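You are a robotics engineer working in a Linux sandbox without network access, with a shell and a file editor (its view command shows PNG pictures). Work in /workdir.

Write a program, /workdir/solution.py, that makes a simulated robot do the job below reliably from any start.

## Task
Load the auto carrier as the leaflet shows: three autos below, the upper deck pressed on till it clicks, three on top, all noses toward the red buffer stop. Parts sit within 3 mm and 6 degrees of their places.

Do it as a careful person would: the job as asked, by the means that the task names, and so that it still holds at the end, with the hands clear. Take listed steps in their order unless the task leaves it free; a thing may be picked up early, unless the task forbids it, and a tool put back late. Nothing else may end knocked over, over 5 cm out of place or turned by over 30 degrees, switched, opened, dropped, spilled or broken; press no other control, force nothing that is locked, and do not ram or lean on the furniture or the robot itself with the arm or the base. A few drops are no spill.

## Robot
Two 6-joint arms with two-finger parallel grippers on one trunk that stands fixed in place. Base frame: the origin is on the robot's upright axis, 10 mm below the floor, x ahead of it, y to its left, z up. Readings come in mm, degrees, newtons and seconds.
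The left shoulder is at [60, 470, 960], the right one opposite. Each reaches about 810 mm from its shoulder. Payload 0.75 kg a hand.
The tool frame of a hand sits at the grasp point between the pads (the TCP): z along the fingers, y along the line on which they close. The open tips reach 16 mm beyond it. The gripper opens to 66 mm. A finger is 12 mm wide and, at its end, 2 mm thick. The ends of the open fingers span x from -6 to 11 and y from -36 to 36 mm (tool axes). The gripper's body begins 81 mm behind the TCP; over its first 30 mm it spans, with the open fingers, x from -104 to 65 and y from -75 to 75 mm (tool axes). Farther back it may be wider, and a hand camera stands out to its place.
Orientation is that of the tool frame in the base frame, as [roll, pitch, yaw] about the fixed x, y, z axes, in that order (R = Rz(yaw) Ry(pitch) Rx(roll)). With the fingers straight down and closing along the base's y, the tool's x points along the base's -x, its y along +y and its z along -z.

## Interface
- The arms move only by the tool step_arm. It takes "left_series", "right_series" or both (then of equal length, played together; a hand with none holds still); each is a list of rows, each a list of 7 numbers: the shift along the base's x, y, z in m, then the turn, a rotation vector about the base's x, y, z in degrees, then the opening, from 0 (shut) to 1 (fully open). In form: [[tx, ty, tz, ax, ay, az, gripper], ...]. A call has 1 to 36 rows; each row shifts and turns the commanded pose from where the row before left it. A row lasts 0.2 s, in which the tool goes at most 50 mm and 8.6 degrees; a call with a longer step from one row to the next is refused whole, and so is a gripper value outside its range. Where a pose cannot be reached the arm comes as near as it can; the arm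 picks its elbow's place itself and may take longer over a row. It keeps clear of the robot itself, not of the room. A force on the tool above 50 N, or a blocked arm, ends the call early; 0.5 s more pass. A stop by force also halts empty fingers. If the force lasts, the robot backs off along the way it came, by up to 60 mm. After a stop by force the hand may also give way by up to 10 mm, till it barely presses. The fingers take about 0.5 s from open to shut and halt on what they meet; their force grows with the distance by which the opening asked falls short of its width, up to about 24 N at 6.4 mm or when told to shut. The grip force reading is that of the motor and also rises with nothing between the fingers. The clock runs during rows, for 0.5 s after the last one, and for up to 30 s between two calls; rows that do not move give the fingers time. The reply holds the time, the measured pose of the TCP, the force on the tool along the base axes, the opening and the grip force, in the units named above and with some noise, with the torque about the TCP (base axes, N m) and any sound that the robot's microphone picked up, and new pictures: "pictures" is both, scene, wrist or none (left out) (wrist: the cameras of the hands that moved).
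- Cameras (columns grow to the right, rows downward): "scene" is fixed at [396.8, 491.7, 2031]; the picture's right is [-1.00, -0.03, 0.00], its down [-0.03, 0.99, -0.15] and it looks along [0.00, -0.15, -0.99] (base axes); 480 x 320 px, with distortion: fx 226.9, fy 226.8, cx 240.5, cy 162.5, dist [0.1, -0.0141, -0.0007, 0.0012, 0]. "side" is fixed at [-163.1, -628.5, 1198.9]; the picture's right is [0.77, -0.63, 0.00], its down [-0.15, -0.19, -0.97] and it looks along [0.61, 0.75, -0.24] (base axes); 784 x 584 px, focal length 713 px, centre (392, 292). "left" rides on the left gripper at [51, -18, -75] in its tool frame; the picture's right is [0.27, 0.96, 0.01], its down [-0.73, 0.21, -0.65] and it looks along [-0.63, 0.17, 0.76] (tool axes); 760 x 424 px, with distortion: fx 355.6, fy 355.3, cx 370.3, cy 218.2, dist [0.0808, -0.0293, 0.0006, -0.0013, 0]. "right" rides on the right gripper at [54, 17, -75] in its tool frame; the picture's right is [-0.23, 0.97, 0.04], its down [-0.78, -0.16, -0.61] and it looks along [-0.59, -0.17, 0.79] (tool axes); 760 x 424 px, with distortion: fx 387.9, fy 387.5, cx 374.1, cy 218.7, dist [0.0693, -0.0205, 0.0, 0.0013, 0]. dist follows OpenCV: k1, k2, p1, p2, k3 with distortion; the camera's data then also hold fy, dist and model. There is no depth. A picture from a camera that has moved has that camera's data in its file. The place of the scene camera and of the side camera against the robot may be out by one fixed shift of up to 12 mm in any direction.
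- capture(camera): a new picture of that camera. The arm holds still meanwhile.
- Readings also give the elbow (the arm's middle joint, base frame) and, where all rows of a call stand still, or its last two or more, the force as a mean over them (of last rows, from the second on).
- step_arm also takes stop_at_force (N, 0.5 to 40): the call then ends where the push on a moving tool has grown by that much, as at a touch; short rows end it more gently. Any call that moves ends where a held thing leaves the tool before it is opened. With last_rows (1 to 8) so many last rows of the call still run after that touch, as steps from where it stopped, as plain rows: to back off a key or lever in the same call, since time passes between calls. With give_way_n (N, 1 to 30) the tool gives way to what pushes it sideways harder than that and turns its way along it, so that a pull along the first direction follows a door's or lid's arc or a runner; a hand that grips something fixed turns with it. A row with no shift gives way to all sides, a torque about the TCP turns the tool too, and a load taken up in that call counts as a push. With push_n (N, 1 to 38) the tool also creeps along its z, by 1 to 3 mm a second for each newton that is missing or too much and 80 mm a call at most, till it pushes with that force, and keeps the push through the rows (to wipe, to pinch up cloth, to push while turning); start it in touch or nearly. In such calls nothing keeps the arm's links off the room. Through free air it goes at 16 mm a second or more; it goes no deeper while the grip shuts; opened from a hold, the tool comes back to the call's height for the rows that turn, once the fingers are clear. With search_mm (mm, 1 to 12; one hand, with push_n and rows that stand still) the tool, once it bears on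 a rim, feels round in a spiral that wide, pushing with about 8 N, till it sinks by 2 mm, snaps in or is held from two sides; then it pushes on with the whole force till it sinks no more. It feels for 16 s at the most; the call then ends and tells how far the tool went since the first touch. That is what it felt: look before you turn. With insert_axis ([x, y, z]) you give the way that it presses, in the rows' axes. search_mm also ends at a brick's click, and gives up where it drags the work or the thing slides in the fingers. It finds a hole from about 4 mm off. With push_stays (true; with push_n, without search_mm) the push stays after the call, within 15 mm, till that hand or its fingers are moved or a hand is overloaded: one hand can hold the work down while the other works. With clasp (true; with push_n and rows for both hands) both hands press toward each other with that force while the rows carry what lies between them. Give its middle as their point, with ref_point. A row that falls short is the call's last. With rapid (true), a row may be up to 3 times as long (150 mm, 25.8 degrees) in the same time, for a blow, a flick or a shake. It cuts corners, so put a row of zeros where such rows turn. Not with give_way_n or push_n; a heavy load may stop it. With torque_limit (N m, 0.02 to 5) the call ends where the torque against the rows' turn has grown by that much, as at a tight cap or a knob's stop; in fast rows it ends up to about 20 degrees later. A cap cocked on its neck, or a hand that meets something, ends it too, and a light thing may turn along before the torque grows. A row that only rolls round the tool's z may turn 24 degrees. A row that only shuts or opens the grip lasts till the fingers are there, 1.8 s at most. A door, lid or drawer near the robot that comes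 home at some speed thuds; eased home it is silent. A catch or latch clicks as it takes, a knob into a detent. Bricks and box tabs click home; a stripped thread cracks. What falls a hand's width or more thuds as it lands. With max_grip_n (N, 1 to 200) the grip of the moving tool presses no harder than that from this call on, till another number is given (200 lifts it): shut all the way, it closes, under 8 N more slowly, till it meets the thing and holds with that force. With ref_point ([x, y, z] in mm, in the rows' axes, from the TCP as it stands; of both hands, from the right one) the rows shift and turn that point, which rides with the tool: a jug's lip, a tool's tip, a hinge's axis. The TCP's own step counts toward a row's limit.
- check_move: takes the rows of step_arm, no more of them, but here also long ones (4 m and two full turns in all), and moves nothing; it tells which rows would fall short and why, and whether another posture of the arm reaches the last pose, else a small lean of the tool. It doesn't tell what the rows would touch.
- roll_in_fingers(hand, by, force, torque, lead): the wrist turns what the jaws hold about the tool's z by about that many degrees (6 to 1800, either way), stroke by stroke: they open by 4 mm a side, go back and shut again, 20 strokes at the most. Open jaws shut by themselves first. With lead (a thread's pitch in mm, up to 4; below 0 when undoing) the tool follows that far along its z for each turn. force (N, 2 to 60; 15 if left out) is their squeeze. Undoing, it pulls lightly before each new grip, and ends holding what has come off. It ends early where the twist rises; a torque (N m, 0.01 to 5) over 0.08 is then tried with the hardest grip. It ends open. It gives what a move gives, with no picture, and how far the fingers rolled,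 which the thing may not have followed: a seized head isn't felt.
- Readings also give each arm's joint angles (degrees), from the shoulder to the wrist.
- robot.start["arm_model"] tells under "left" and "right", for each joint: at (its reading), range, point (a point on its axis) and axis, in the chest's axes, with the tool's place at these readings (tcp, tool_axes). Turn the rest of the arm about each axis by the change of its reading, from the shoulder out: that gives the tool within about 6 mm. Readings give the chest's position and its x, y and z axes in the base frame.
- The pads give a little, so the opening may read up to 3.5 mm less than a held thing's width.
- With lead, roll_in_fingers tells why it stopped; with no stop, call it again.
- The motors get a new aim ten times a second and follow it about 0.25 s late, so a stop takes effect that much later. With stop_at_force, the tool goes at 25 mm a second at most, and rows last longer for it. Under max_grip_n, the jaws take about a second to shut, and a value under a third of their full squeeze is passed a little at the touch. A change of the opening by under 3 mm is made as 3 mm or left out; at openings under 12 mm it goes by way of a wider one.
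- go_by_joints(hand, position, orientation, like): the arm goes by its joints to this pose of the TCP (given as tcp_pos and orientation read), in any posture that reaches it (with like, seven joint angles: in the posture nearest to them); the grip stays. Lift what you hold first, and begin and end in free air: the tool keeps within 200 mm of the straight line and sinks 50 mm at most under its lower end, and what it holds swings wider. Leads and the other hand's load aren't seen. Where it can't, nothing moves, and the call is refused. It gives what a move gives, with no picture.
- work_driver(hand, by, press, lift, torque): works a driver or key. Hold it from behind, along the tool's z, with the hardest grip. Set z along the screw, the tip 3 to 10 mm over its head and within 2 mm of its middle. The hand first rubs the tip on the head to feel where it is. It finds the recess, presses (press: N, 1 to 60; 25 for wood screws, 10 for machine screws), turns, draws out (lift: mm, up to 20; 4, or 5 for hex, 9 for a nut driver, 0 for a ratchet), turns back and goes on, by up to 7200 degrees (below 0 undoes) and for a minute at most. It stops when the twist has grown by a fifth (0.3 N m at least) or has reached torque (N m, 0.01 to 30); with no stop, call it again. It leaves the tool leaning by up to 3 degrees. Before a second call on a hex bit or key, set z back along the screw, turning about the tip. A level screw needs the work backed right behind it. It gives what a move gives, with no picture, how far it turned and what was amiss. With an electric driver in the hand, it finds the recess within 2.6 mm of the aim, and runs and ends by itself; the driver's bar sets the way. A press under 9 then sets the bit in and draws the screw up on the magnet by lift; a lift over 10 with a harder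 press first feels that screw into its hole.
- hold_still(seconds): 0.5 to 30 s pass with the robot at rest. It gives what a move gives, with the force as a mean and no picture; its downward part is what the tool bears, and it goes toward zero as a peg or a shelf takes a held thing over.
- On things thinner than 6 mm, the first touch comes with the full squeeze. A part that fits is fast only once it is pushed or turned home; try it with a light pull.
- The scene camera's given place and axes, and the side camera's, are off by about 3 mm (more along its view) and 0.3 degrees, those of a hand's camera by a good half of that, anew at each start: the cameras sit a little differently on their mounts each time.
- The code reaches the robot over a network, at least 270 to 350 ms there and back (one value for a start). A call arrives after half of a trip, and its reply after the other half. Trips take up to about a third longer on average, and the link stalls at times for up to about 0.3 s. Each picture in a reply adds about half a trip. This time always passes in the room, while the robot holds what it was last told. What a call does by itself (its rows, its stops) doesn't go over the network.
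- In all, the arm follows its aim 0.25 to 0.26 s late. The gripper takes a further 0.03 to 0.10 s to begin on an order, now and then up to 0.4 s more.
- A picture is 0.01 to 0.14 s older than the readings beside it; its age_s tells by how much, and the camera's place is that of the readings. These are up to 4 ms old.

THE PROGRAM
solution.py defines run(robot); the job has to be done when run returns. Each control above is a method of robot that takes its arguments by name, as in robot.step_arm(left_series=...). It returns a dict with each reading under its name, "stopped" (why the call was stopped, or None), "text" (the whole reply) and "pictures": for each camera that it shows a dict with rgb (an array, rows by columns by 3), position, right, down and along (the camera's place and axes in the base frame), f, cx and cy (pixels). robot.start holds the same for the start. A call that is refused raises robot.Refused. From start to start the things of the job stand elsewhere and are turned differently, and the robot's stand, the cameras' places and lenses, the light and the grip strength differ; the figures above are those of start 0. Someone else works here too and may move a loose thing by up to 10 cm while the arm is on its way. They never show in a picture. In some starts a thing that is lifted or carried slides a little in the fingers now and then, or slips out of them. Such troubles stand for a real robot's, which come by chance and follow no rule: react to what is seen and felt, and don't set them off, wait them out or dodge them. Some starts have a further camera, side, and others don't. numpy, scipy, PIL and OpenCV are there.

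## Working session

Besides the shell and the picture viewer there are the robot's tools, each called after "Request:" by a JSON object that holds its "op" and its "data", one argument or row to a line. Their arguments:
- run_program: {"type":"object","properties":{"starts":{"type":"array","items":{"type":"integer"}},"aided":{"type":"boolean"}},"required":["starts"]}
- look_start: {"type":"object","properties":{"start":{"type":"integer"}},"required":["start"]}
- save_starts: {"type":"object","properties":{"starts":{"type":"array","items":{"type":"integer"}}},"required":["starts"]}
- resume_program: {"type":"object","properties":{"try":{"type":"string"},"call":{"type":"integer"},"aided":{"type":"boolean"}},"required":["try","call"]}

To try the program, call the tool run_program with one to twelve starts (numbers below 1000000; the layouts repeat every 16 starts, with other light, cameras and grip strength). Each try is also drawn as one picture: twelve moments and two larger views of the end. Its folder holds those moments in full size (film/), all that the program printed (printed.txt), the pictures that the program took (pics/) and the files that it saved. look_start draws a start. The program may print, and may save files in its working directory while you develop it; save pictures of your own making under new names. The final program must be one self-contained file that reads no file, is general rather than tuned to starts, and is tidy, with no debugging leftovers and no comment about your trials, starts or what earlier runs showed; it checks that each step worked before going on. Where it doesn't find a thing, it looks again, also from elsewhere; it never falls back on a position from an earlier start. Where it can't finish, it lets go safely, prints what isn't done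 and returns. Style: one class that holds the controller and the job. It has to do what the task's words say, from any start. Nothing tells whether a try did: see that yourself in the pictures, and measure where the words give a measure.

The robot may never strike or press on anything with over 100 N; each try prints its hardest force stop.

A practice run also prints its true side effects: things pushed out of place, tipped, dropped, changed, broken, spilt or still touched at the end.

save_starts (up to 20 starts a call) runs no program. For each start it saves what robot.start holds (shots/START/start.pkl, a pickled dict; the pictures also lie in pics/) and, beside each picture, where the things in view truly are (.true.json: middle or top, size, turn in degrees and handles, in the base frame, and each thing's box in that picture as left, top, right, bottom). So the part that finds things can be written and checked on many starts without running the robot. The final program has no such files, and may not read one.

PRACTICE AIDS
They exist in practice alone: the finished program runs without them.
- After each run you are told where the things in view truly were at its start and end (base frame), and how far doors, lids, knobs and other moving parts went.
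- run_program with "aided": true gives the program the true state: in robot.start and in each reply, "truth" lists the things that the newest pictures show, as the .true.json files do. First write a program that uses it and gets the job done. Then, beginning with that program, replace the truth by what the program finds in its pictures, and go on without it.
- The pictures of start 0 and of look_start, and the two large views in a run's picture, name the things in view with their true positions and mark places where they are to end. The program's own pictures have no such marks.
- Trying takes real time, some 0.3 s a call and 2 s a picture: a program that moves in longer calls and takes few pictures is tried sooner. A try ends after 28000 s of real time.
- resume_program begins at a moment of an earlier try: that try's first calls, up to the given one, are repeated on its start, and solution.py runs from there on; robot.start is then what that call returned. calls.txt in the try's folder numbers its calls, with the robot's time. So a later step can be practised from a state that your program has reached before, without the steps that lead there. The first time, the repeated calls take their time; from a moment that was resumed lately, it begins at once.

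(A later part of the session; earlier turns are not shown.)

```bash
cd /workdir && ls && ls tools exp dev 2>/dev/null
```

```text
dev
exp
pics
runs
shots
solution.py
start0
tools
view
dev:
arms.py
geom.py
job.py
models.py
vision.py

exp:
survey.py

tools:
base.py
bias.py
build.py
col.pkl
col1.py
col2.py
fake.py
fing.py
kin.pkl
kin1.py
kin2.py
kin3.py
lay.py
logs.py
mk1.py
mk2.py
mont.py
obs.pkl
ortho.py
pmodels.py
refit.py
summ.py
tap.py
util.py
val.json
```

```bash
cd /workdir && for f in $(find . -name geom.py -o -name vision.py | grep -v runs); do echo "## $f"; cat $f; done
```

```text
## ./dev/vision.py
from geom import *
# ---- BEGIN
# ---------------------------------------------------------------- shapes

PAINT = {
    "red": (140, 30, 22), "orange": (180, 90, 22), "yellow": (180, 142, 26),
    "teal": (32, 98, 90), "blue": (32, 54, 115), "white": (180, 172, 156),
    "glass": (26, 29, 30), "tyre": (20, 18, 16), "load bed": (98, 66, 36),
    "chock": (145, 112, 28), "floor": (84, 75, 64), "sill": (140, 133, 123),
    "oxide": (72, 28, 20), "buffer": (110, 21, 16), "plinth": (50, 30, 20),
}


def slab(x, y, half_length, half_width, bottom, top):
    """The corners of an upright box."""
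    return [(x + a * half_length, y + b * half_width, z) for a in (1, -1) for b in (1, -1) for z in (bottom, top)]


def across(*points):
    """These corners together with their mirror images on the other flank."""
    return [(x, side * y, z) for x, y, z in points for side in (1, -1)]


def shape(solids):
    """A body made of convex solids, each given as (paint, corners)."""
    planes, first, spots, ways = [], [], [], []
    for _, corners in solids:
        hull = ConvexHull(corners)
        first.append(len(planes))
        planes.extend(np.unique(hull.equations.round(5), axis=0))
        for i, k in np.ndindex(hull.neighbors.shape):
            j = hull.neighbors[i, k]
            if i < j and hull.equations[i, :3] @ hull.equations[j, :3] < 0.999:
                a, b = hull.points[np.delete(hull.simplices[i], k)]
                length = norm(b - a)
                count = int(min(length / 1.4, 4 * np.sqrt(length)))
                spots += [a + (b - a) * (n + 0.5) / count for n in range(count)]
                ways += [(b - a) / length] * count
    return Record(solids=[np.array(c, float) for _, c in solids],
                  paints=np.array([list(PAINT).index(p) for p, _ in solids]),
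                  planes=np.array(planes), first=np.array(first),
                  spots=np.array(spots), ways=np.array(ways))


def cast(body, eye, rays):
    """For each ray from the eye: where it meets the body (in ray lengths) and on which paint."""
    room = -(body.planes[:, :3] @ eye + body.planes[:, 3]).astype(np.float32)
    slope = body.planes[:, :3].astype(np.float32) @ rays.T.astype(np.float32)
    reach = room[:, None] / (slope + 1e-12)
    depth, paint = np.full(len(rays), np.inf), np.full(len(rays), -1)
    for a, b, colour in zip(body.first, [*body.first[1:], None], body.paints):
        enter = np.where(slope[a:b] < 0, reach[a:b], -np.inf).max(0)
        leave = np.where(slope[a:b] < 0, np.inf, reach[a:b]).min(0)
        hit = (enter < leave) & (enter < depth) & (enter > 0)
        depth[hit], paint[hit] = enter[hit], colour
    return depth, paint


# -------------------------------------------------------------- pictures

def tone(rgb):
    """Colours as two hue axes and a damped brightness, so that shade changes them little."""
    rgb = np.asarray(rgb, np.float32)
    light = norm(rgb)[..., None] + 25
    hues = np.float32([[1.3, -1.3, 0], [0.55, 0.55, -1.1]])
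    return np.concatenate([np.log(rgb + light / 5 + 8) @ hues.T, 0.33 * np.log(light)], -1)


TONES = tone(list(PAINT.values()))


def likeness(tones, paint):
    """How much these tones look like a paint, from 0 to 1. Strong and dark hues vary the most."""
    aim = TONES[paint]
    spread = 0.13 + 0.2 * norm(aim[:2]) + max(1.6 - aim[2], 0)
    return np.exp(-0.5 * np.square((tones - aim) / np.float32([spread, spread, 0.14])).sum(-1))


def develop(picture):
    """A picture freed of lens distortion, with its lens matrix."""
    K = np.array([[picture["f"], 0, picture["cx"] - 0.5],
                  [0, picture.get("fy", picture["f"]), picture["cy"] - 0.5], [0, 0, 1]])
    rgb = np.asarray(picture["rgb"], np.float32)
    size = rgb.shape[1::-1]
    lens = np.array(picture.get("dist", np.zeros(5)), float)
    u, v = cv2.initUndistortRectifyMap(K, lens, None, K, size, cv2.CV_32F)
    rgb = cv2.remap(rgb, u, v, cv2.INTER_LINEAR, borderMode=cv2.BORDER_REPLICATE)
    clear = (u > 1) & (v > 1) & (u < size[0] - 2) & (v < size[1] - 2)
    return Record(rgb=rgb, smooth=cv2.GaussianBlur(rgb, (3, 3), 0.7), K=K, clear=clear.astype(np.uint8))


def project(view, points):
    """Pixels of points that are given in the camera's frame."""
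    p = points @ view.K.T
    return p[..., :2] / np.maximum(p[..., 2:], 1.0)


def sample(image, pixels):
    """The image's values at these pixels (rows by columns by 2); zero outside it."""
    return cv2.remap(image, pixels.astype(np.float32), None, cv2.INTER_LINEAR)


def outline(view, body, T, margin=0):
    """The mask of the pixels that a body covers."""
    mask = np.zeros(view.clear.shape, np.uint8)
    for corners in body.solids:
        pixels = np.clip(project(view, apply(T, corners)), -2e4, 2e4)
        cv2.fillConvexPoly(mask, cv2.convexHull(pixels.round().astype(np.int32)), 1)
    return cv2.dilate(mask, np.ones((2 * margin + 1,) * 2, np.uint8))


def visible_edges(view, body, T, clear):
    """The body's edge points at which one paint meets another, or the background, in this view."""
    spots = apply(T, body.spots)
    keep = (spots[:, 2] > 10) & (sample(clear, project(view, spots)[None])[0] > 0)
    spots, ways = body.spots[keep], body.ways[keep]
    eye = inv(T)[:3, 3]
    rays = spots - eye
    aside = np.cross(rays, ways)
    facing = norm(aside) / norm(rays)
    aside *= (0.6 / view.K[0, 0] / np.maximum(facing, 1e-6))[:, None]
    depth, paint = cast(body, eye, np.r_[rays - aside, rays + aside])
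    depth, paint = depth.reshape(2, -1), paint.reshape(2, -1)
    behind = (1 - depth.min(0)) * norm(rays)
    good = (paint[0] != paint[1]) & (np.abs(behind) < 2.0) & (facing > 0.25)
    return Record(spots=spots[good], ways=ways[good], paints=paint[:, good], index=np.flatnonzero(keep)[good])


def edge_matches(view, edges, T, clear, reach):
    """Across each edge point: where the picture has edges, and how well their colours suit it."""
    spots = apply(T, edges.spots)
    pixels = project(view, spots)
    along = project(view, apply(T, edges.spots + edges.ways)) - pixels
    weight = np.minimum(norm(along) / 2, 1)
    along /= norm(along)[:, None]
    normal = np.c_[-along[:, 1], along[:, 0]]
    steps = np.arange(-reach - 2, reach + 2.1, 0.5)
    lines = pixels[:, None] + steps[:, None] * normal[:, None]
    rgb = sum(sample(view.rgb, lines + k * along[:, None]) for k in (-1.2, 0, 1.2)) / 3
    seen = sample(clear, lines) > 0
    slope = norm(rgb[:, 4:] + rgb[:, 3:-1] - rgb[:, 1:-3] - rgb[:, :-4])
    low, mid, high = slope[:, 1:-3], slope[:, 2:-2], slope[:, 3:-1]
    peak = (mid > low) & (mid >= high) & (mid > 10) & seen[:, :-8] & seen[:, 8:]
    offset = steps[4:-4] + 0.25 * (high - low) / np.maximum(2 * mid - low - high, 1e-3) * peak
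    tones = tone(rgb)
    known = edges.paints >= 0
    apart = norm(tones - TONES[edges.paints][:, :, None])
    both = known.all(0)
    apart = np.where(both[:, None], apart, np.minimum(apart, 1.0) * known[:, :, None])
    contrast = np.where(both, norm(TONES[edges.paints[0]] - TONES[edges.paints[1]]), 0.25)
    side = (apart[0] - apart[1]) / contrast[:, None]
    sharp = mid / np.maximum(cv2.dilate(slope, np.ones((1, 9)))[:, 2:-2], 1)
    suit = np.clip(side[:, 8:] - side[:, :-8], 0, 1) * peak * sharp
    pull = normal @ view.K[:2, :2] / spots[:, 2:]
    pull = np.c_[pull, -(pull * spots[:, :2]).sum(1) / spots[:, 2]] @ T[:3, :3]
    jacobian = np.c_[pull, np.radians(np.cross(edges.spots, pull))]
    return Record(offset=offset, suit=suit, weight=weight, jacobian=jacobian, pixels=pixels, normal=normal)


def fit(view, body, guess, doubt, clear, reaches=(10, 5, 3), start=None):
    """Lay a body's edges on the picture's, near a guessed pose in the camera's frame.

    doubt gives how far off the guess may be, along and about the body's axes. The result has
    the pose, the share of the visible edges that were met, and the information on the pose.
    """
    T = guess if start is None else start
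    prior = np.diag(1 / np.square(doubt, dtype=float))
    for reach in reaches:
        edges = visible_edges(view, body, T, clear)
        if len(edges.spots) < 12:
            return Record(pose=T, share=0.0, count=0, info=np.zeros((6, 6)))
        match = edge_matches(view, edges, T, clear, reach)
        J, drift, step = match.jacobian, twist(inv(guess) @ T), np.zeros(6)
        for width in np.geomspace(reach / 2, max(reach / 6, 0.6), 8):
            miss = match.offset - (J @ step)[:, None]
            votes = match.suit ** 2 * np.exp(-0.5 * (miss / width) ** 2)
            total = votes.sum(1)
            aim = (votes * match.offset).sum(1) / (total + 1e-9)
            weight = match.weight * total / (total + 0.15) / (1 + width ** 2)
            info = J.T @ (J * weight[:, None])
            step = np.linalg.solve(info + prior, J.T @ (weight * aim) - prior @ drift)
        T = T @ pose(step[:3], step[3:])
    miss = match.offset - (J @ step)[:, None]
    met = (np.minimum(2 * match.suit, 1) * np.exp(-0.5 * miss ** 2)).max(1)
    return Record(pose=T, share=np.average(met, weights=match.weight), count=met @ match.weight, info=info,
                  dbg=(edges, match, aim, weight, step, met))


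def rays_through(view, T, columns, rows):
    """The eye and the rays through these pixels, in the frame of a body at pose T."""
    return inv(T)[:3, 3], np.c_[columns, rows, np.ones(len(rows))] @ inv(view.K).T @ T[:3, :3]


def agreement(view, body, T, clear):
    """How well the picture has the body's paints where they belong, from 0 to 1."""
    rows, columns = np.nonzero(outline(view, body, T) & clear)
    if len(rows) < 50:
        return 0.0
    some = np.random.default_rng(0).integers(len(rows), size=600)
    paints = cast(body, *rays_through(view, T, columns[some], rows[some]))[1]
    tones = tone(view.smooth[rows[some], columns[some]])
    kinds, counts = np.unique(paints[paints >= 0], return_counts=True)
    likes = [likeness(tones[paints == paint], paint).mean() for paint in kinds]
    return np.dot(likes, np.sqrt(counts)) / max(np.sqrt(counts).sum(), 1)


def plan_view(view, centre, radius, cell):
    """A square grid of points in a level plane, and their pixels."""
    steps = np.arange(-radius, radius, cell)
    grid = centre + np.stack(np.meshgrid(steps, steps, [0]), -1)[:, :, 0]
    return grid, project(view, apply(inv(view.pose), grid))


def likely_poses(view, body, clear, centre, radius, scale, count):
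    """The upright poses around a centre at which the paints lie most as they do on the body."""
    half = np.abs(body.spots[:, 0]).max() + 8
    cell = 2.0 if half < 60 else 3.0
    size = 2 * int(half / cell) + 3
    steps = (np.arange(2 * size) - size + 0.5) * cell / 2
    x, y = np.meshgrid(steps, steps)
    near = (np.abs(x) < half) & (np.abs(y) < np.abs(body.spots[:, 1]).max() + 10)
    depth, paints = cast(body, np.array([0, 0, 1e4]), np.c_[x[near], y[near], np.full(near.sum(), -1e4)])
    top = scale * 1e4 * (1 - np.percentile(depth[paints >= 0], 30))
    grid, pixels = plan_view(view, centre + (0, 0, top), radius, scale * cell / 2)
    tones, seen = tone(sample(view.smooth, pixels)), sample(clear, pixels)
    layers = []
    for paint in np.unique(paints[paints >= 0]):
        here = paints == paint
        stencil = np.zeros(x.shape, np.float32)
        stencil[near] = (here - here.mean()) / here.sum() ** 0.7
        layers.append((halved(likeness(tones, paint) * seen), cv2.GaussianBlur(halved(stencil), (3, 3), 0.7)))
    yaws = np.arange(0, 360, 15 if half < 60 else 5)
    scores = []
    for yaw in yaws:
        spin = cv2.getRotationMatrix2D((size // 2,) * 2, -float(yaw), 1)
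        scores.append(sum(cv2.filter2D(layer, -1, cv2.warpAffine(stencil, spin, (size, size)),
                                       borderType=cv2.BORDER_CONSTANT) for layer, stencil in layers))
    score, best, places = np.max(scores, 0), np.argmax(scores, 0), halved(grid) - (0, 0, top)
    poses, least = [], 0.5 * score.max()
    while len(poses) < count and score.max() > least:
        at = np.unravel_index(score.argmax(), score.shape)
        poses.append(pose(places[at], (0, 0, yaws[best[at]])))
        score[norm(places - places[at]) < 12] = 0
    return poses


def halved(image):
    return cv2.resize(image, None, fx=0.5, fy=0.5, interpolation=cv2.INTER_AREA)
## ./dev/geom.py
from itertools import permutations, product
from types import SimpleNamespace as Record

import cv2
import numpy as np
from scipy.spatial import ConvexHull
from scipy.spatial.transform import Rotation

# ---- BEGIN
# ----------------------------------------------------------------- poses

def pose(place=(0, 0, 0), turn=(0, 0, 0)):
    """The 4x4 pose with this place and this rotation vector (degrees)."""
    T = np.eye(4)
    T[:3, :3] = cv2.Rodrigues(np.radians(np.array(turn, float)))[0]
    T[:3, 3] = place
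    return T


def shift(x=0.0, y=0.0, z=0.0):
    return pose(place=(x, y, z))


def turn(x=0.0, y=0.0, z=0.0):
    return pose(turn=(x, y, z))


def inv(T):
    return np.linalg.inv(T)


def apply(T, points):
    return np.asarray(points, float) @ T[:3, :3].T + T[:3, 3]


def twist(T):
    """A pose as six numbers: its place and its rotation vector."""
    return np.append(T[:3, 3], np.degrees(cv2.Rodrigues(T[:3, :3])[0]))


def gap(A, B):
    """The shift and the turn, both in base axes, that lead from pose A to pose B."""
    return np.append(B[:3, 3] - A[:3, 3], np.degrees(cv2.Rodrigues(B[:3, :3] @ A[:3, :3].T)[0]))


def moved(T, step):
    """The pose T after a shift and a turn that are given in base axes."""
    return pose(T[:3, 3] + step[:3], step[3:]) @ scaled(T, 0)


def scaled(T, factor):
    """The same pose with its place in other units."""
    T = T.copy()
    T[:3, 3] *= factor
    return T


def lever(reach):
    """The 6x6 matrix that carries a small shift and turn over to a point this far away."""
    x, y, z = np.radians(reach)
    A = np.eye(6)
    A[:3, 3:] = [[0, z, -y], [-z, 0, x], [y, -x, 0]]
    return A


def axes(T):
    """The 6x6 matrix that turns a shift and turn from a pose's own axes into the outer ones."""
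    A = np.zeros((6, 6))
    A[:3, :3] = A[3:, 3:] = T[:3, :3]
    return A


def heading(T):
    return np.degrees(np.arctan2(T[1, 0], T[0, 0]))


def tilt(T):
    return np.degrees(np.arccos(np.clip(T[2, 2], -1, 1)))


def norm(v):
    return np.linalg.norm(v, axis=-1)
```

```bash
cd /workdir && cat dev/models.py dev/arms.py
```

```text
from vision import *
# ---- BEGIN
# ------------------------------------------- the parts, at nominal size

AUTOS = {"red": "coupe", "white": "coupe", "teal": "wagon", "orange": "wagon",
         "yellow": "pickup", "blue": "van"}
BAYS = (-72, 0, 72)
DECK_FLOOR = 22.5


def bay_solids(z):
    """The chocks and rails of three bays on a floor at this height."""
    solids = []
    for x in BAYS:
        for side in (1, -1):
            chock = [(19.4, 0), (21.4, 2.3), (23.9, 2.3), (23.9, 0)]
            rail = [(11.4, 0), (12.8, 3.8), (13.0, 0)]
            solids += [("chock", across(*[(x + side * a, 11.4, z + h) for a, h in chock])),
                       ("chock", [(x + end * 21.6, side * y, z + h) for end in (1, -1) for y, h in rail])]
    return solids


def carrier_solids():
    """The carrier on its plinth: origin in the middle of its floor, x toward the buffer stop."""
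    solids = [("oxide", slab(0, 0, 118.1, 18.3, -2.7, -0.7)), ("floor", slab(0, 0, 117.1, 17.0, -1, 0)),
              ("plinth", slab(0, 0, 150, 34.8, -32.0, -19.1)), ("buffer", slab(131.3, 0, 1.7, 14.0, -6.8, 1.4))]
    for side in (1, -1):
        strut = [(131.0, 2.6), (133.0, 2.6), (145.5, -13.2), (133.0, -13.2)]
        solids.append(("buffer", [(x, side * y, z) for y in (7.4, 10.1) for x, z in strut]))
        solids += [("oxide", slab(end * 108, side * 14.4, 3.4, 3.4, 0, 4.2)) for end in (1, -1)]
    return solids + bay_solids(0)


def deck_solids():
    """The upper deck: origin under its middle, level with its feet."""
    solids = [("floor", slab(0, 0, 113.9, 15.5, DECK_FLOOR - 1, DECK_FLOOR))]
    for side in (1, -1):
        solids.append(("sill", slab(0, side * 16.3, 113.9, 0.8, 16.9, 26.0)))
        solids += [("sill", slab(x, side * 14.4, 1.4, 1.4, 0.0, 20)) for x in (-108, -36, 36, 108)]
    return solids + bay_solids(DECK_FLOOR)


def auto_solids(paint):
    """An auto: origin on the ground between its wheels, x toward its nose."""
    kind = AUTOS[paint]
    back, roof_back, roof_front, front = {
        "coupe": (-24.6, -9.6, 3.9, 9.0), "wagon": (-26.7, -24.6, 5.8, 11.0),
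        "pickup": (-4.6, -4.1, 6.9, 11.0), "van": (-27.2, -25.8, 6.2, 11.0)}[kind]
    flank, belt, roof = 10.7, 9.7, 8.7
    low, waist, top = 3.1, 11.3, 16.1

    def section(x, height):
        return (x, flank, low), (x, flank, 8.0), (x, belt, height)

    def window(corners, inward):
        return "glass", [np.add(c, np.multiply(inward, k / 10)) for c in corners for k in (-1, 1)]

    nose = [(27.8, 8.2, 4.0), (27.8, 8.2, 10.6), *section(25.6, 10.8), *section(11, waist)]
    solids = [(paint, across((back, belt, waist), (roof_back, roof, top),
                             (roof_front, roof, top), (front, belt, waist))),
              window(across((front, belt - 1, waist), (roof_front, roof - 1, top)), (-1, 0, -1))]
    if kind != "van":
        solids.append(window(across((back, belt - 1, waist), (roof_back, roof - 1, top)), (1, 0, -1)))
    if kind == "wagon":
        solids.append(("white", slab(-9.4, 0, 15.2, 8.9, top - 1 / 4, top + 1 / 4)))
    if kind == "pickup":
        solids += [(paint, across(*nose, *section(back, waist))), ("load bed", slab(-15.5, 0, 11, 9.2, 4, 7.4)),
                   (paint, slab(-27.1, 0, 0.7, 9.6, low, 11.0))]
        solids += [(paint, slab(-15.5, side * 9.9, 11, 0.7, low, 11.0)) for side in (1, -1)]
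    else:
        solids.append((paint, across(*nose, *section(-26.8, waist), (-28.0, 9.0, low), (-28.0, 9.0, 10.0))))
    foot, head = (-2.0, -2.0) if kind == "van" else (back + 1.5, roof_back + 1.0)
    pane = [(foot, belt, waist), (head, roof, top), (roof_front - 1, roof, top), (front - 1, belt, waist)]
    rim = np.radians(np.arange(15, 360, 30))
    for side in (1, -1):
        solids.append(window([(x, side * y, z) for x, y, z in pane], (0, -side, 0)))
        for axle in (17, -17):
            for colour, radius, out in (("tyre", 4.1, 1), ("white", 2.8, 2)):
                solids.append((colour, [(axle + radius * np.cos(a), side * y, 4.3 + radius * np.sin(a))
                                        for a in rim for y in (7 + out, flank + out / 10)]))
    return solids


BODIES = {"carrier": shape(carrier_solids()), "deck": shape(deck_solids()),
          **{name: shape(auto_solids(name)) for name in AUTOS}}
from models import *
# ---- BEGIN
# ------------------------------------------------------------------ arms

JOINTS = [0, 1, 3, 4, 5, 6]
OPEN = 66.0
TIP = 16.0
WRIST = 200.0
REACH = 588.0
FINGER = [[(6, 0, 16), (6, 3, 16), (24, 1, -42), (24, 7, -40), (10, 18, -25), (19, 38, -48)],
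          [(24, 1, -42), (24, 7, -40), (19, 38, -48), (12, 1, -81), (15, 14, -81)]]


def fingers(opening):
    """Both fingers in the tool's frame."""
    return Record(solids=[np.array([(a * x, side * (opening / 2 + y), z) for x, y, z in part for a in (1, -1)])
                          for side in (1, -1) for part in FINGER])


def hand_pose(tips, yaw=0.0, lean=0.0, roll=0.0):
    """The tool's pose with its fingertips here. Leaning turns the camera toward straight down."""
    return pose(tips, (0, 0, yaw)) @ turn(x=roll) @ turn(y=180 + lean) @ shift(z=-TIP)


def read_pose(reply, hand):
    T = shift(*reply[hand + "_tcp_pos"])
    T[:3, :3] = Rotation.from_euler("xyz", reply[hand + "_orientation"], degrees=True).as_matrix()
    return T


def frame(place, directions):
    """The pose with this place and, nearly, these three axes."""
    return pose(place, Rotation.from_matrix(np.transpose(directions)).as_rotvec(degrees=True))


def camera_pose(picture):
    return frame(picture["position"], [picture["right"], picture["down"], picture["along"]])


def new_arm(hand, start):
    """An arm's geometry and state.

    offsets and mount_error tell how the true joints and the true camera differ from their
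    readings. play holds what lies between a command and the readings that it leads to: a fixed
    shift, a fixed turn, each joint's sag and each joint's dead band.
    """
    model = start["arm_model"][hand]
    chest = frame(start["chest position"], start["chest axes"])
    points = apply(chest, model["point"])[JOINTS]
    directions = np.array(model["axis"])[JOINTS] @ chest[:3, :3].T
    directions /= norm(directions)[:, None]
    screws = np.zeros((6, 4, 4))
    screws[:, :3, :3] = np.cross(np.eye(3), directions[:, None])
    screws[:, :3, 3] = np.cross(points, directions)
    home = np.array(model["at"])[JOINTS]
    tool = read_pose(start, hand)
    return Record(hand=hand, points=points, directions=directions, screws=screws, home=home,
                  limits=np.array(model["range"])[JOINTS], tool=chest @ frame(model["tcp"], model["tool_axes"]),
                  mount=inv(tool) @ camera_pose(start["pictures"][hand]),
                  offsets=np.zeros(6), mount_error=np.zeros(6), joints=home, command=tool,
                  play=np.r_[0, 0, 8, np.zeros(9), 0.22, 0.7, 0.3, 0.2, 0.08, 0.25],
                  play_doubt=np.diag(np.square([4, 4, 5, 1, 1, 1, 0.1, 1, 0.7, 0.2, 0.3, 0.2,
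                                                0.08, 0.2, 0.1, 0.08, 0.04, 0.08])),
                  opening=OPEN, width=start[hand + "_gripper_width"], held=None, hold=None)


def forward(arm, joints):
    """The tool's pose at these joint angles, and its shift and turn for a degree of each joint."""
    angles = np.radians(joints - arm.home)[:, None, None]
    chain = np.eye(4) + np.sin(angles) * arm.screws + (1 - np.cos(angles)) * arm.screws @ arm.screws
    for i in range(1, 6):
        chain[i] = chain[i - 1] @ chain[i]
    T = chain[5] @ arm.tool
    directions = np.einsum("nij,nj->ni", chain[:, :3, :3], arm.directions)
    points = np.einsum("nij,nj->ni", chain[:, :3, :3], arm.points) + chain[:, :3, 3]
    return T, np.hstack([np.radians(np.cross(directions, T[:3, 3] - points)), directions]).T


def backward(arm, T, joints):
    """The joint angles, near the given ones, that bring the tool nearest to a pose."""
    for _ in range(25):
        now, J = forward(arm, joints)
        step = np.linalg.solve(J.T @ J + 1e-3 * np.eye(6), J.T @ gap(now, T))
        size = np.abs(step).max()
        joints = joints + step * 20 / max(size, 20)
        if size < 0.02:
            break
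    return joints


def stretch(arm, T):
    """How far the wrist is from the shoulder."""
    return norm(apply(T, (0, 0, -WRIST)) - arm.points[1])


def posture(arm, T):
    """The joint angles for a pose, with the elbow up and the wrist bent down; None if there are none."""
    if not 250 < stretch(arm, T) < REACH + 10:
        return None
    x, y, _ = apply(T, (0, 0, -WRIST)) - arm.points[1]
    swing = np.degrees(np.arctan2(y, x)) * arm.directions[0, 2]
    joints = backward(arm, T, np.array([swing, 25, 75, 0, 80, (swing + heading(T)) % 360 - 180]))
    joints = (joints + 180) % 360 - 180
    inside = np.all((joints > arm.limits[:, 0] + 3) & (joints < arm.limits[:, 1] - 3))
    if inside and joints[4] > 12 and abs(joints[3]) < 90 and norm(gap(forward(arm, joints)[0], T)) < 0.1:
        return joints
    return None


def between(arm, first, last, pace):
    """Joint angles along the tool's straight way from one posture to another, without the first."""
    a, b = forward(arm, first)[0][:3, 3], forward(arm, last)[0][:3, 3]
    count = 1 + int(max(norm(b - a) / pace, np.abs(last - first).max() / 7))
    way = []
    for part in np.arange(1, count) / count:
        joints = first + part * (last - first)
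        T = forward(arm, joints)[0]
        T[:3, 3] = a + part * (b - a)
        way.append(backward(arm, T, joints) if stretch(arm, T) < REACH + 10 else joints)
    return way + [last]


def command_for(arm, joints, sense):
    """The command after which the joints rest at these readings, if each comes from this side."""
    T = forward(arm, joints - arm.play[6:12] + sense * arm.play[12:])[0]
    return shift(*-arm.play[:3]) @ T @ turn(*-arm.play[3:6])


def learn_play(arm, sense, travel):
    """A Kalman step on an arm's play, from where the last command has left the joints."""
    T, J = forward(arm, arm.joints)
    back = inv(J)
    surprise = back @ gap(arm.command, command_for(arm, arm.joints, sense))
    H = np.hstack([back[:, :3], back[:, 3:] @ T[:3, :3], np.eye(6), -np.diag(sense)])
    noise = np.diag(np.square([0.08, 0.12, 0.1, 0.14, 0.2, 0.1]) + (1 - np.abs(sense)) * arm.play[12:] ** 2)
    P = arm.play_doubt
    P[6:12, 6:12] += np.diag(np.square([0.05, 0.25, 0.25, 0.1, 0.1, 0.05])) * min(travel / 30 + 0.02, 2)
    if surprise @ np.linalg.solve(H @ P @ H.T + noise, surprise) > 60:
        P[:6, :6] += np.diag(np.square([10, 10, 10, 2, 2, 2]))
    gain = P @ H.T @ inv(H @ P @ H.T + noise)
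    arm.play = arm.play + gain @ surprise
    arm.play_doubt = P - gain @ H @ P


def true_camera(arm, joints):
    """The hand camera's true pose at these joint readings, with the tool's pose and Jacobian."""
    tool, J = forward(arm, joints + arm.offsets)
    return tool @ arm.mount @ pose(arm.mount_error[:3], arm.mount_error[3:]), tool, J
```

```bash
cd /workdir && cat dev/job.py exp/survey.py tools/tap.py tools/fake.py tools/build.py tools/util.py tools/logs.py tools/lay.py
```

```text
from arms import *
# ---- BEGIN
# --------------------------------------------------------------- the job

FOOT = {"carrier": 33.0, "deck": 5.5}


class AutoLoader:
    """Drives both arms, keeps track of the parts and loads the carrier."""

    def __init__(self, robot):
        self.robot = robot
        self.left, self.right = self.arms = [new_arm(hand, robot.start) for hand in ("left", "right")]
        self.scale = 1.0
        self.table = 800.0
        self.things = {}
        self.stays = []
        self.views = []
        self.take_readings(robot.start)

    # ------------------------------------------------------------ moving

    def take_readings(self, reply):
        for arm in self.arms:
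            arm.joints = backward(arm, read_pose(reply, arm.hand), np.array(reply[arm.hand + "_joint angles"])[JOINTS])
            arm.width = reply[arm.hand + "_gripper_width"]

    def tool(self, arm):
        return forward(arm, arm.joints + arm.offsets)[0]

    def send(self, arm, steps, **options):
        """Run these shifts and turns of the command, up to a stop."""
        rows = []
        for step in steps:
            parts = 1 + int(max(norm(step[:3]) / 48, norm(step[3:]) / 8.5))
            rows += [[*(step[:3] / parts / 1000).tolist(), *(step[3:] / parts).tolist(),
                      float(arm.opening / OPEN)]] * parts
        for first in range(0, len(rows), 36):
            reply = self.robot.step_arm(**{arm.hand + "_series": rows[first:first + 36]}, **options)
            self.take_readings(reply)
            if reply["stopped"]:
                note("stopped", reply["stopped"])  #DEV
                arm.command = command_for(arm, arm.joints, 0)
                arm.play_doubt[:6, :6] += np.diag(np.square([5, 5, 8, 1, 1, 1]))
                break
        return reply

    def drive(self, arm, *goals, pace=35, free=True, **options):
        """Take the tool through these true poses, leading each joint by its sag and dead band."""
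        way = [arm.joints + arm.offsets]
        for goal in goals:
            before = way[-1]
            joints = posture(arm, goal)
            if joints is None:
                raise RuntimeError(f"the {arm.hand} arm does not reach {goal[:3, 3].round()}")
            way += between(arm, before, joints, pace)
        steps = []
        for a, b in zip(way, way[1:]):
            command = command_for(arm, b - arm.offsets, np.clip((b - a) / 0.1, -1, 1))
            steps.append(gap(arm.command, command))
            arm.command = command
        reply = self.send(arm, steps + [np.zeros(6)], **options)
        if free and not reply["stopped"]:
            went = arm.joints + arm.offsets - before
            sure = len(goals) == 1 or np.abs(way[-1] - before) > 0.7
            learn_play(arm, np.clip(went / 0.1, -1, 1) * sure, np.abs(way[-1] - way[0])[1:5].max())
        note("drive", arm.hand, len(steps), goals[-1][:3, 3], "err", gap(goals[-1], self.tool(arm)))  #DEV
        return reply

    # ------------------------------------------------------------ seeing

    def snap(self, arm):
        """A new picture from a hand camera, with the fingers masked out."""
        picture = self.robot.capture(camera=arm.hand)["pictures"][arm.hand]
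        arm.joints = backward(arm, camera_pose(picture) @ inv(arm.mount), arm.joints)
        view = develop(picture)
        view.arm, view.joints = arm, arm.joints
        view.pose, tool, _ = true_camera(arm, arm.joints)
        view.clear &= 1 - outline(view, fingers(arm.width), inv(view.pose) @ tool, 7)
        view.clear[:8] = 0
        view.fits = []  #DEV
        shot(view)  #DEV
        return view

    def in_view(self, view, T):
        """A pose in the base frame as one in the camera's frame and in the parts' nominal size."""
        return scaled(inv(view.pose) @ T, 1 / self.scale)

    def rest_height(self, name):
        return self.table + FOOT.get(name, 5.0) * self.scale

    def unhidden(self, view, name, T):
        """The pixels in which neither the fingers nor the other parts hide a part at pose T."""
        clear = view.clear.copy()
        own = outline(view, BODIES[name], self.in_view(view, T))
        for other in self.things.keys() - {name}:
            U = self.in_view(view, self.things[other].pose)
            if U[2, 3] < 20:
                continue
            cover = outline(view, BODIES[other], U, 3)
            rows, columns = (a[::1 + len(a) // 100] for a in np.nonzero(own & cover))
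            if len(rows):
                mine = cast(BODIES[name], *rays_through(view, self.in_view(view, T), columns, rows))[0]
                theirs = cast(BODIES[other], *rays_through(view, U, columns, rows))[0]
                both = np.isfinite(mine + theirs)
                if 2 * (theirs < mine)[both].sum() > both.sum():
                    clear &= 1 - cover
        return clear

    def match(self, view, name, guess, doubt, clear, slack):
        """Fit a part to the picture from a guess that may be some slack (mm) off, and rate the fit."""
        guess = self.in_view(view, guess)
        reach = int(np.clip(slack * view.K[0, 0] / norm(guess[:3, 3]), 5, 26))
        found = fit(view, BODIES[name], guess, doubt, clear, (reach, reach // 2 + 2, 4, 3))
        found.paint = agreement(view, BODIES[name], found.pose, clear)
        found.score = found.share * found.paint * min(found.count / 50, 1)
        return found

    def search(self, view, name, centre, radius):
        """The best fit of a part that stands upright anywhere around a centre, or None."""
        body = BODIES[name]
        guesses = likely_poses(view, body, view.clear, np.append(centre, self.rest_height(name)), radius, self.scale, 3)
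        doubt, slack = ((6, 6, 10, 6, 6, 8), 6) if name in AUTOS else ((12, 12, 15, 5, 5, 5), 10)
        fits = [self.match(view, name, guess @ turn(z=flip), doubt, view.clear, slack)
                for guess in guesses for flip in (0, 180)]
        return max(fits, key=lambda found: found.score * found.count ** 0.3, default=None)

    def enter(self, view, name, found):
        """Add a fit to the sightings of a part."""
        T = found.pose
        wobble = inv(axes(T)) @ lever(T[:3, 3])
        spread = 4 * inv(found.info + 1e-3 * np.eye(6)) + wobble @ np.diag(np.square([0.3] * 3 + [0.2] * 3)) @ wobble.T
        sighting = Record(arm=view.arm, joints=view.joints, pose=T, weight=np.linalg.cholesky(inv(spread)).T, misfit=0.0)
        if name not in self.things:
            self.things[name] = Record(name=name, pose=view.pose @ scaled(T, self.scale), sightings=[], grounded=True)
            self.stays.append(self.things[name])
        self.things[name].sightings.append(sighting)
        view.fits.append(found)  #DEV
        return sighting

    def adjust(self):
        """Refine the arms' errors, the parts' size, the table's height and all poses from all sightings."""
        size = 26 + 6 * len(self.stays)
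        for _ in range(6):
            H, g = np.zeros((size, size)), np.zeros(size)

            def add(index, J, residual, trust=1.0):
                H[np.ix_(index, index)] += trust * J.T @ J
                g[index] -= trust * J.T @ residual

            add([24, 25], np.diag([1 / 0.06, 1 / 20]), [(self.scale - 1) / 0.06, (self.table - 800) / 20])
            for k, arm in enumerate(self.arms):
                at_work = forward(arm, np.array([35, 35, 70, 0, 75, 0]))[1][:3] / 8
                J = np.vstack([np.eye(6) / 3, at_work])
                add(12 * k + np.arange(6), J, J @ arm.offsets)
                J = np.diag(1 / np.array([1.5, 1.5, 2.0, 0.2, 0.2, 0.2]))
                add(12 * k + np.arange(6, 12), J, J @ arm.mount_error)
            for k, stay in enumerate(self.stays):
                own = 26 + 6 * k + np.arange(6)
                add(own, np.eye(6) / 100, np.zeros(6))
                if stay.grounded:
                    slant = np.degrees([-stay.pose[1, 2], stay.pose[0, 2]]) / 0.7
                    add(own[3:5], np.eye(2) / 0.7, slant, 1 / (1 + slant @ slant / 4))
                    above = (stay.pose[2, 3] - self.rest_height(stay.name)) / 2
                    add([own[2], 25], np.array([[0.5, -0.5]]), [above], 1 / (1 + above ** 2 / 4))
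                for seen in stay.sightings:
                    camera, tool, J = true_camera(seen.arm, seen.joints)
                    T = camera @ scaled(seen.pose, self.scale)
                    ray = T[:3, 3] - camera[:3, 3]
                    weight = seen.weight @ axes(T).T
                    J = np.c_[lever(T[:3, 3] - tool[:3, 3]) @ J, lever(ray) @ axes(camera),
                              np.r_[ray / self.scale, 0, 0, 0], -np.eye(6)]
                    residual = weight @ gap(stay.pose, T)
                    add(np.r_[12 * (seen.arm is self.right) + np.arange(12), 24, own], weight @ J, residual,
                        1 / (1 + seen.misfit / 12))
                    seen.misfit = residual @ residual if _ else seen.misfit
            step = np.linalg.solve(H, g)
            for arm, change in zip(self.arms, step[:24].reshape(2, 2, 6)):
                arm.offsets += change[0]
                arm.mount_error += change[1]
            self.scale += step[24]
            self.table += step[25]
            for stay, change in zip(self.stays, step[26:].reshape(-1, 6)):
                stay.pose = moved(stay.pose, change)
        self.sd = np.sqrt(np.diag(inv(H)))  #DEV
def main(robot):
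    j = AutoLoader(robot)
    L, R = j.left, j.right
    T = j.tool(L); T[2, 3] = 1110
    j.drive(L, T)
    for p, az, lean in (((290, 400, 1090), 50, -15), ((270, 470, 1090), 35, -20), ((290, 540, 1090), 10, -18)):
        j.drive(L, hand_pose(p, az, lean)); j.snap(L)
    for p, az, lean in (((370, -170, 990), 10, 5), ((470, -50, 980), -90, 25), ((480, -200, 980), -150, 25)):
        j.drive(R, hand_pose(p, az, lean)); j.snap(R)
    for p, az, lean in (((380, 250, 1090), 0, 15), ((420, 130, 990), 40, 15)):
        j.drive(L, hand_pose(p, az, lean)); j.snap(L)
    note(L.play, R.play)
# ---- BEGIN
import pickle, time, traceback
NOTES = []
TAP = Record(calls=[], views=None)
np.set_printoptions(suppress=True, precision=2, linewidth=220)
def note(*a):
    NOTES.append('%d ' % len(TAP.calls) + ' '.join('%.2f' % x if isinstance(x, (float, np.floating)) else str(x) for x in a))
def shot(view):
    view.call = len(TAP.calls)
    if TAP.views is not None: TAP.views.append(view)
def packed(reply):
    out = dict(reply); out['pictures'] = {}
    for k, v in (reply.get('pictures') or {}).items():
        j = cv2.imencode('.jpg', np.asarray(v['rgb'])[..., ::-1], [cv2.IMWRITE_JPEG_QUALITY, 96, cv2.IMWRITE_JPEG_SAMPLING_FACTOR, cv2.IMWRITE_JPEG_SAMPLING_FACTOR_444])[1]
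        out['pictures'][k] = dict(v, rgb=j)
    return out
def unpacked(reply):
    return dict(reply, pictures={k: dict(v, rgb=np.ascontiguousarray(cv2.imdecode(v['rgb'], 1)[..., ::-1])) for k, v in reply['pictures'].items()})
class Tap:
    def __init__(s, robot):
        s.r = robot; s.Refused = robot.Refused; TAP.calls.clear(); NOTES.clear()
        s.first = packed(robot.start); s.start = unpacked(s.first)
    def __getattr__(s, name):
        def call(**kw):
            rep = packed(getattr(s.r, name)(**kw)); rep['call'] = (name, kw); TAP.calls.append(rep)
            return unpacked(rep)
        return call
def tapped(robot, main):
    t = Tap(robot); t0 = time.time(); c0 = time.process_time()
    try: main(t)
    except Exception: print(traceback.format_exc()[-900:]); note(traceback.format_exc())
    finally:
        pickle.dump([t.first] + TAP.calls, open('log.pkl', 'wb')); open('notes.txt', 'w').write('\n'.join(NOTES) + '\n')
        print('calls', len(TAP.calls), 'pics', sum(bool(c['pictures']) for c in TAP.calls), 'real %.0f cpu %.0f' % (time.time() - t0, time.process_time() - c0))
# dry run of solution.py against an ideal arm that shows the start pictures
import sys,pickle,os; sys.path[:0]=['/workdir']
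import solution as S, numpy as np
from scipy.spatial.transform import Rotation
class Fake:
    Refused=ValueError
    def __init__(s,st):
        s.start=pickle.load(open(f'/workdir/shots/{st}/start.pkl','rb'));s.a={h:S.new_arm(h,s.start) for h in('left','right')};s.r=dict(s.start,pictures={},stopped=None)
    def step_arm(s,**kw):
        for h,a in s.a.items():
            for r in kw.get(h+'_series',[]):
                assert np.linalg.norm(r[:3])<=.05 and np.linalg.norm(r[3:6])<=8.6
                a.command=S.moved(a.command,np.r_[np.array(r[:3])*1000,r[3:6]]);a.joints=S.backward(a,a.command,a.joints)
                s.r.update({h+'_tcp_pos':a.command[:3,3].tolist(),h+'_orientation':Rotation.from_matrix(a.command[:3,:3]).as_euler('xyz',True).tolist(),h+'_joint angles':np.insert(a.joints,2,0).tolist(),h+'_gripper_width':r[6]*66})
        return dict(s.r)
    def capture(s,camera):
        a=s.a[camera];T=a.command@a.mount
        return dict(pictures={camera:dict(s.start['pictures'][camera],position=T[:3,3],right=T[:3,0],down=T[:3,1],along=T[:3,2])})
os.chdir('/tmp');S.run(Fake(int(sys.argv[1])));print(open('notes.txt').read()[-3000:])
# build.py final | dev [extra.py] [out]
import sys,re
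def build(mode,extra=None):
    rd=lambda f:open('/workdir/'+f).read()
    head=rd('dev/head.py') if __import__('os').path.exists('/workdir/dev/head.py') else ''
    parts=[head+rd('dev/geom.py').split('# ---- BEGIN\n')[0].rstrip()]
    for f in ['geom','vision','models','leaflet','arms','job']:
        try: parts.append(rd(f'dev/{f}.py').split('# ---- BEGIN\n')[1].rstrip())
        except FileNotFoundError: pass
    s='\n\n\n'.join(parts)+'\n'
    if mode=='final': return ''.join(l for l in s.splitlines(True) if not l.rstrip().endswith('#DEV'))
    s+=rd('tools/tap.py')
    s+=rd(extra) if extra else '\nmain = run\n'
    return s+'\ndef run(robot): tapped(robot, main)\n'
if __name__=='__main__':
    open('/workdir/solution.py','w').write(build(sys.argv[1],*sys.argv[2:3]))
import sys,time,json,os,pickle,re,glob
sys.path[:0]=['/workdir/tools','/workdir/dev']
from models import *
from logs import load
from mont import mont
from lay import things
np.set_printoptions(suppress=True,precision=2,linewidth=220)
def short(n): return {'auto carrier':'carrier','upper deck':'deck'}.get(n, n.split()[0] if n.split()[0] in AUTOS and ' model ' in n else None)
def true_pose(t,s):
    n=short(t['name'])
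    return shift(*t['centre'][:2],t['centre'][2]+{'carrier':12.5,'deck':-13}.get(n,-8.2)*s)@turn(z=t['yaw'])
def cam_pose(c):
    T=np.eye(4);T[:3,:3]=Rotation.from_matrix(np.c_[c['right'],c['down'],c['along']]).as_matrix();T[:3,3]=c['position'];return T
def toolT(r,h):
    T=np.eye(4);T[:3,:3]=Rotation.from_euler('xyz',r[h+'_orientation'],degrees=True).as_matrix();T[:3,3]=r[h+'_tcp_pos'];return T
def draw(view,res,k=2,crop=True,gain=1.4):
    im=cv2.resize(np.clip(view.rgb[...,::-1]*gain,0,255).astype(np.uint8),None,fx=k,fy=k,interpolation=cv2.INTER_CUBIC)
    A=[]
    for r in (res if isinstance(res,list) else [res]):
        if not hasattr(r,'dbg'): continue
        e,m,aim,w,st,met=r.dbg
        px=(project(view,apply(r.pose,e.spots))+.5)*k-.5;A.append(px)
        for p,g in zip(px,met): cv2.circle(im,(int(round(p[0])),int(round(p[1]))),1 if k>1 else 0,(0,255,0) if g>.5 else (255,0,255),-1)
    if crop and A:
        A=np.vstack(A);a=np.maximum(A.min(0)-15,0).astype(int);b=(A.max(0)+15).astype(int);im=im[a[1]:b[1],a[0]:b[0]].copy()
    return im
def label(im,t):
    im=np.ascontiguousarray(im)
    for k,l in enumerate(str(t).split('\n')):
        cv2.putText(im,l,(4,16+16*k),0,.5,(0,0,0),3);cv2.putText(im,l,(4,16+16*k),0,.5,(255,255,255),1)
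    return im
import pickle,cv2,numpy as np
def load(d):
    L=pickle.load(open(d+'/log.pkl','rb'))
    for r in L:
        for v in r.get('pictures',{}).values():
            if v['rgb'].ndim<3: v['rgb']=np.ascontiguousarray(cv2.imdecode(v['rgb'],1)[...,::-1])
    return L
import json,glob,pickle,sys
def things(s):
    th={}
    for f in glob.glob(f'shots/{s}/pics/*.true.json'):
        for t in json.load(open(f))['things']: th[t['name']]=t
    return th
```

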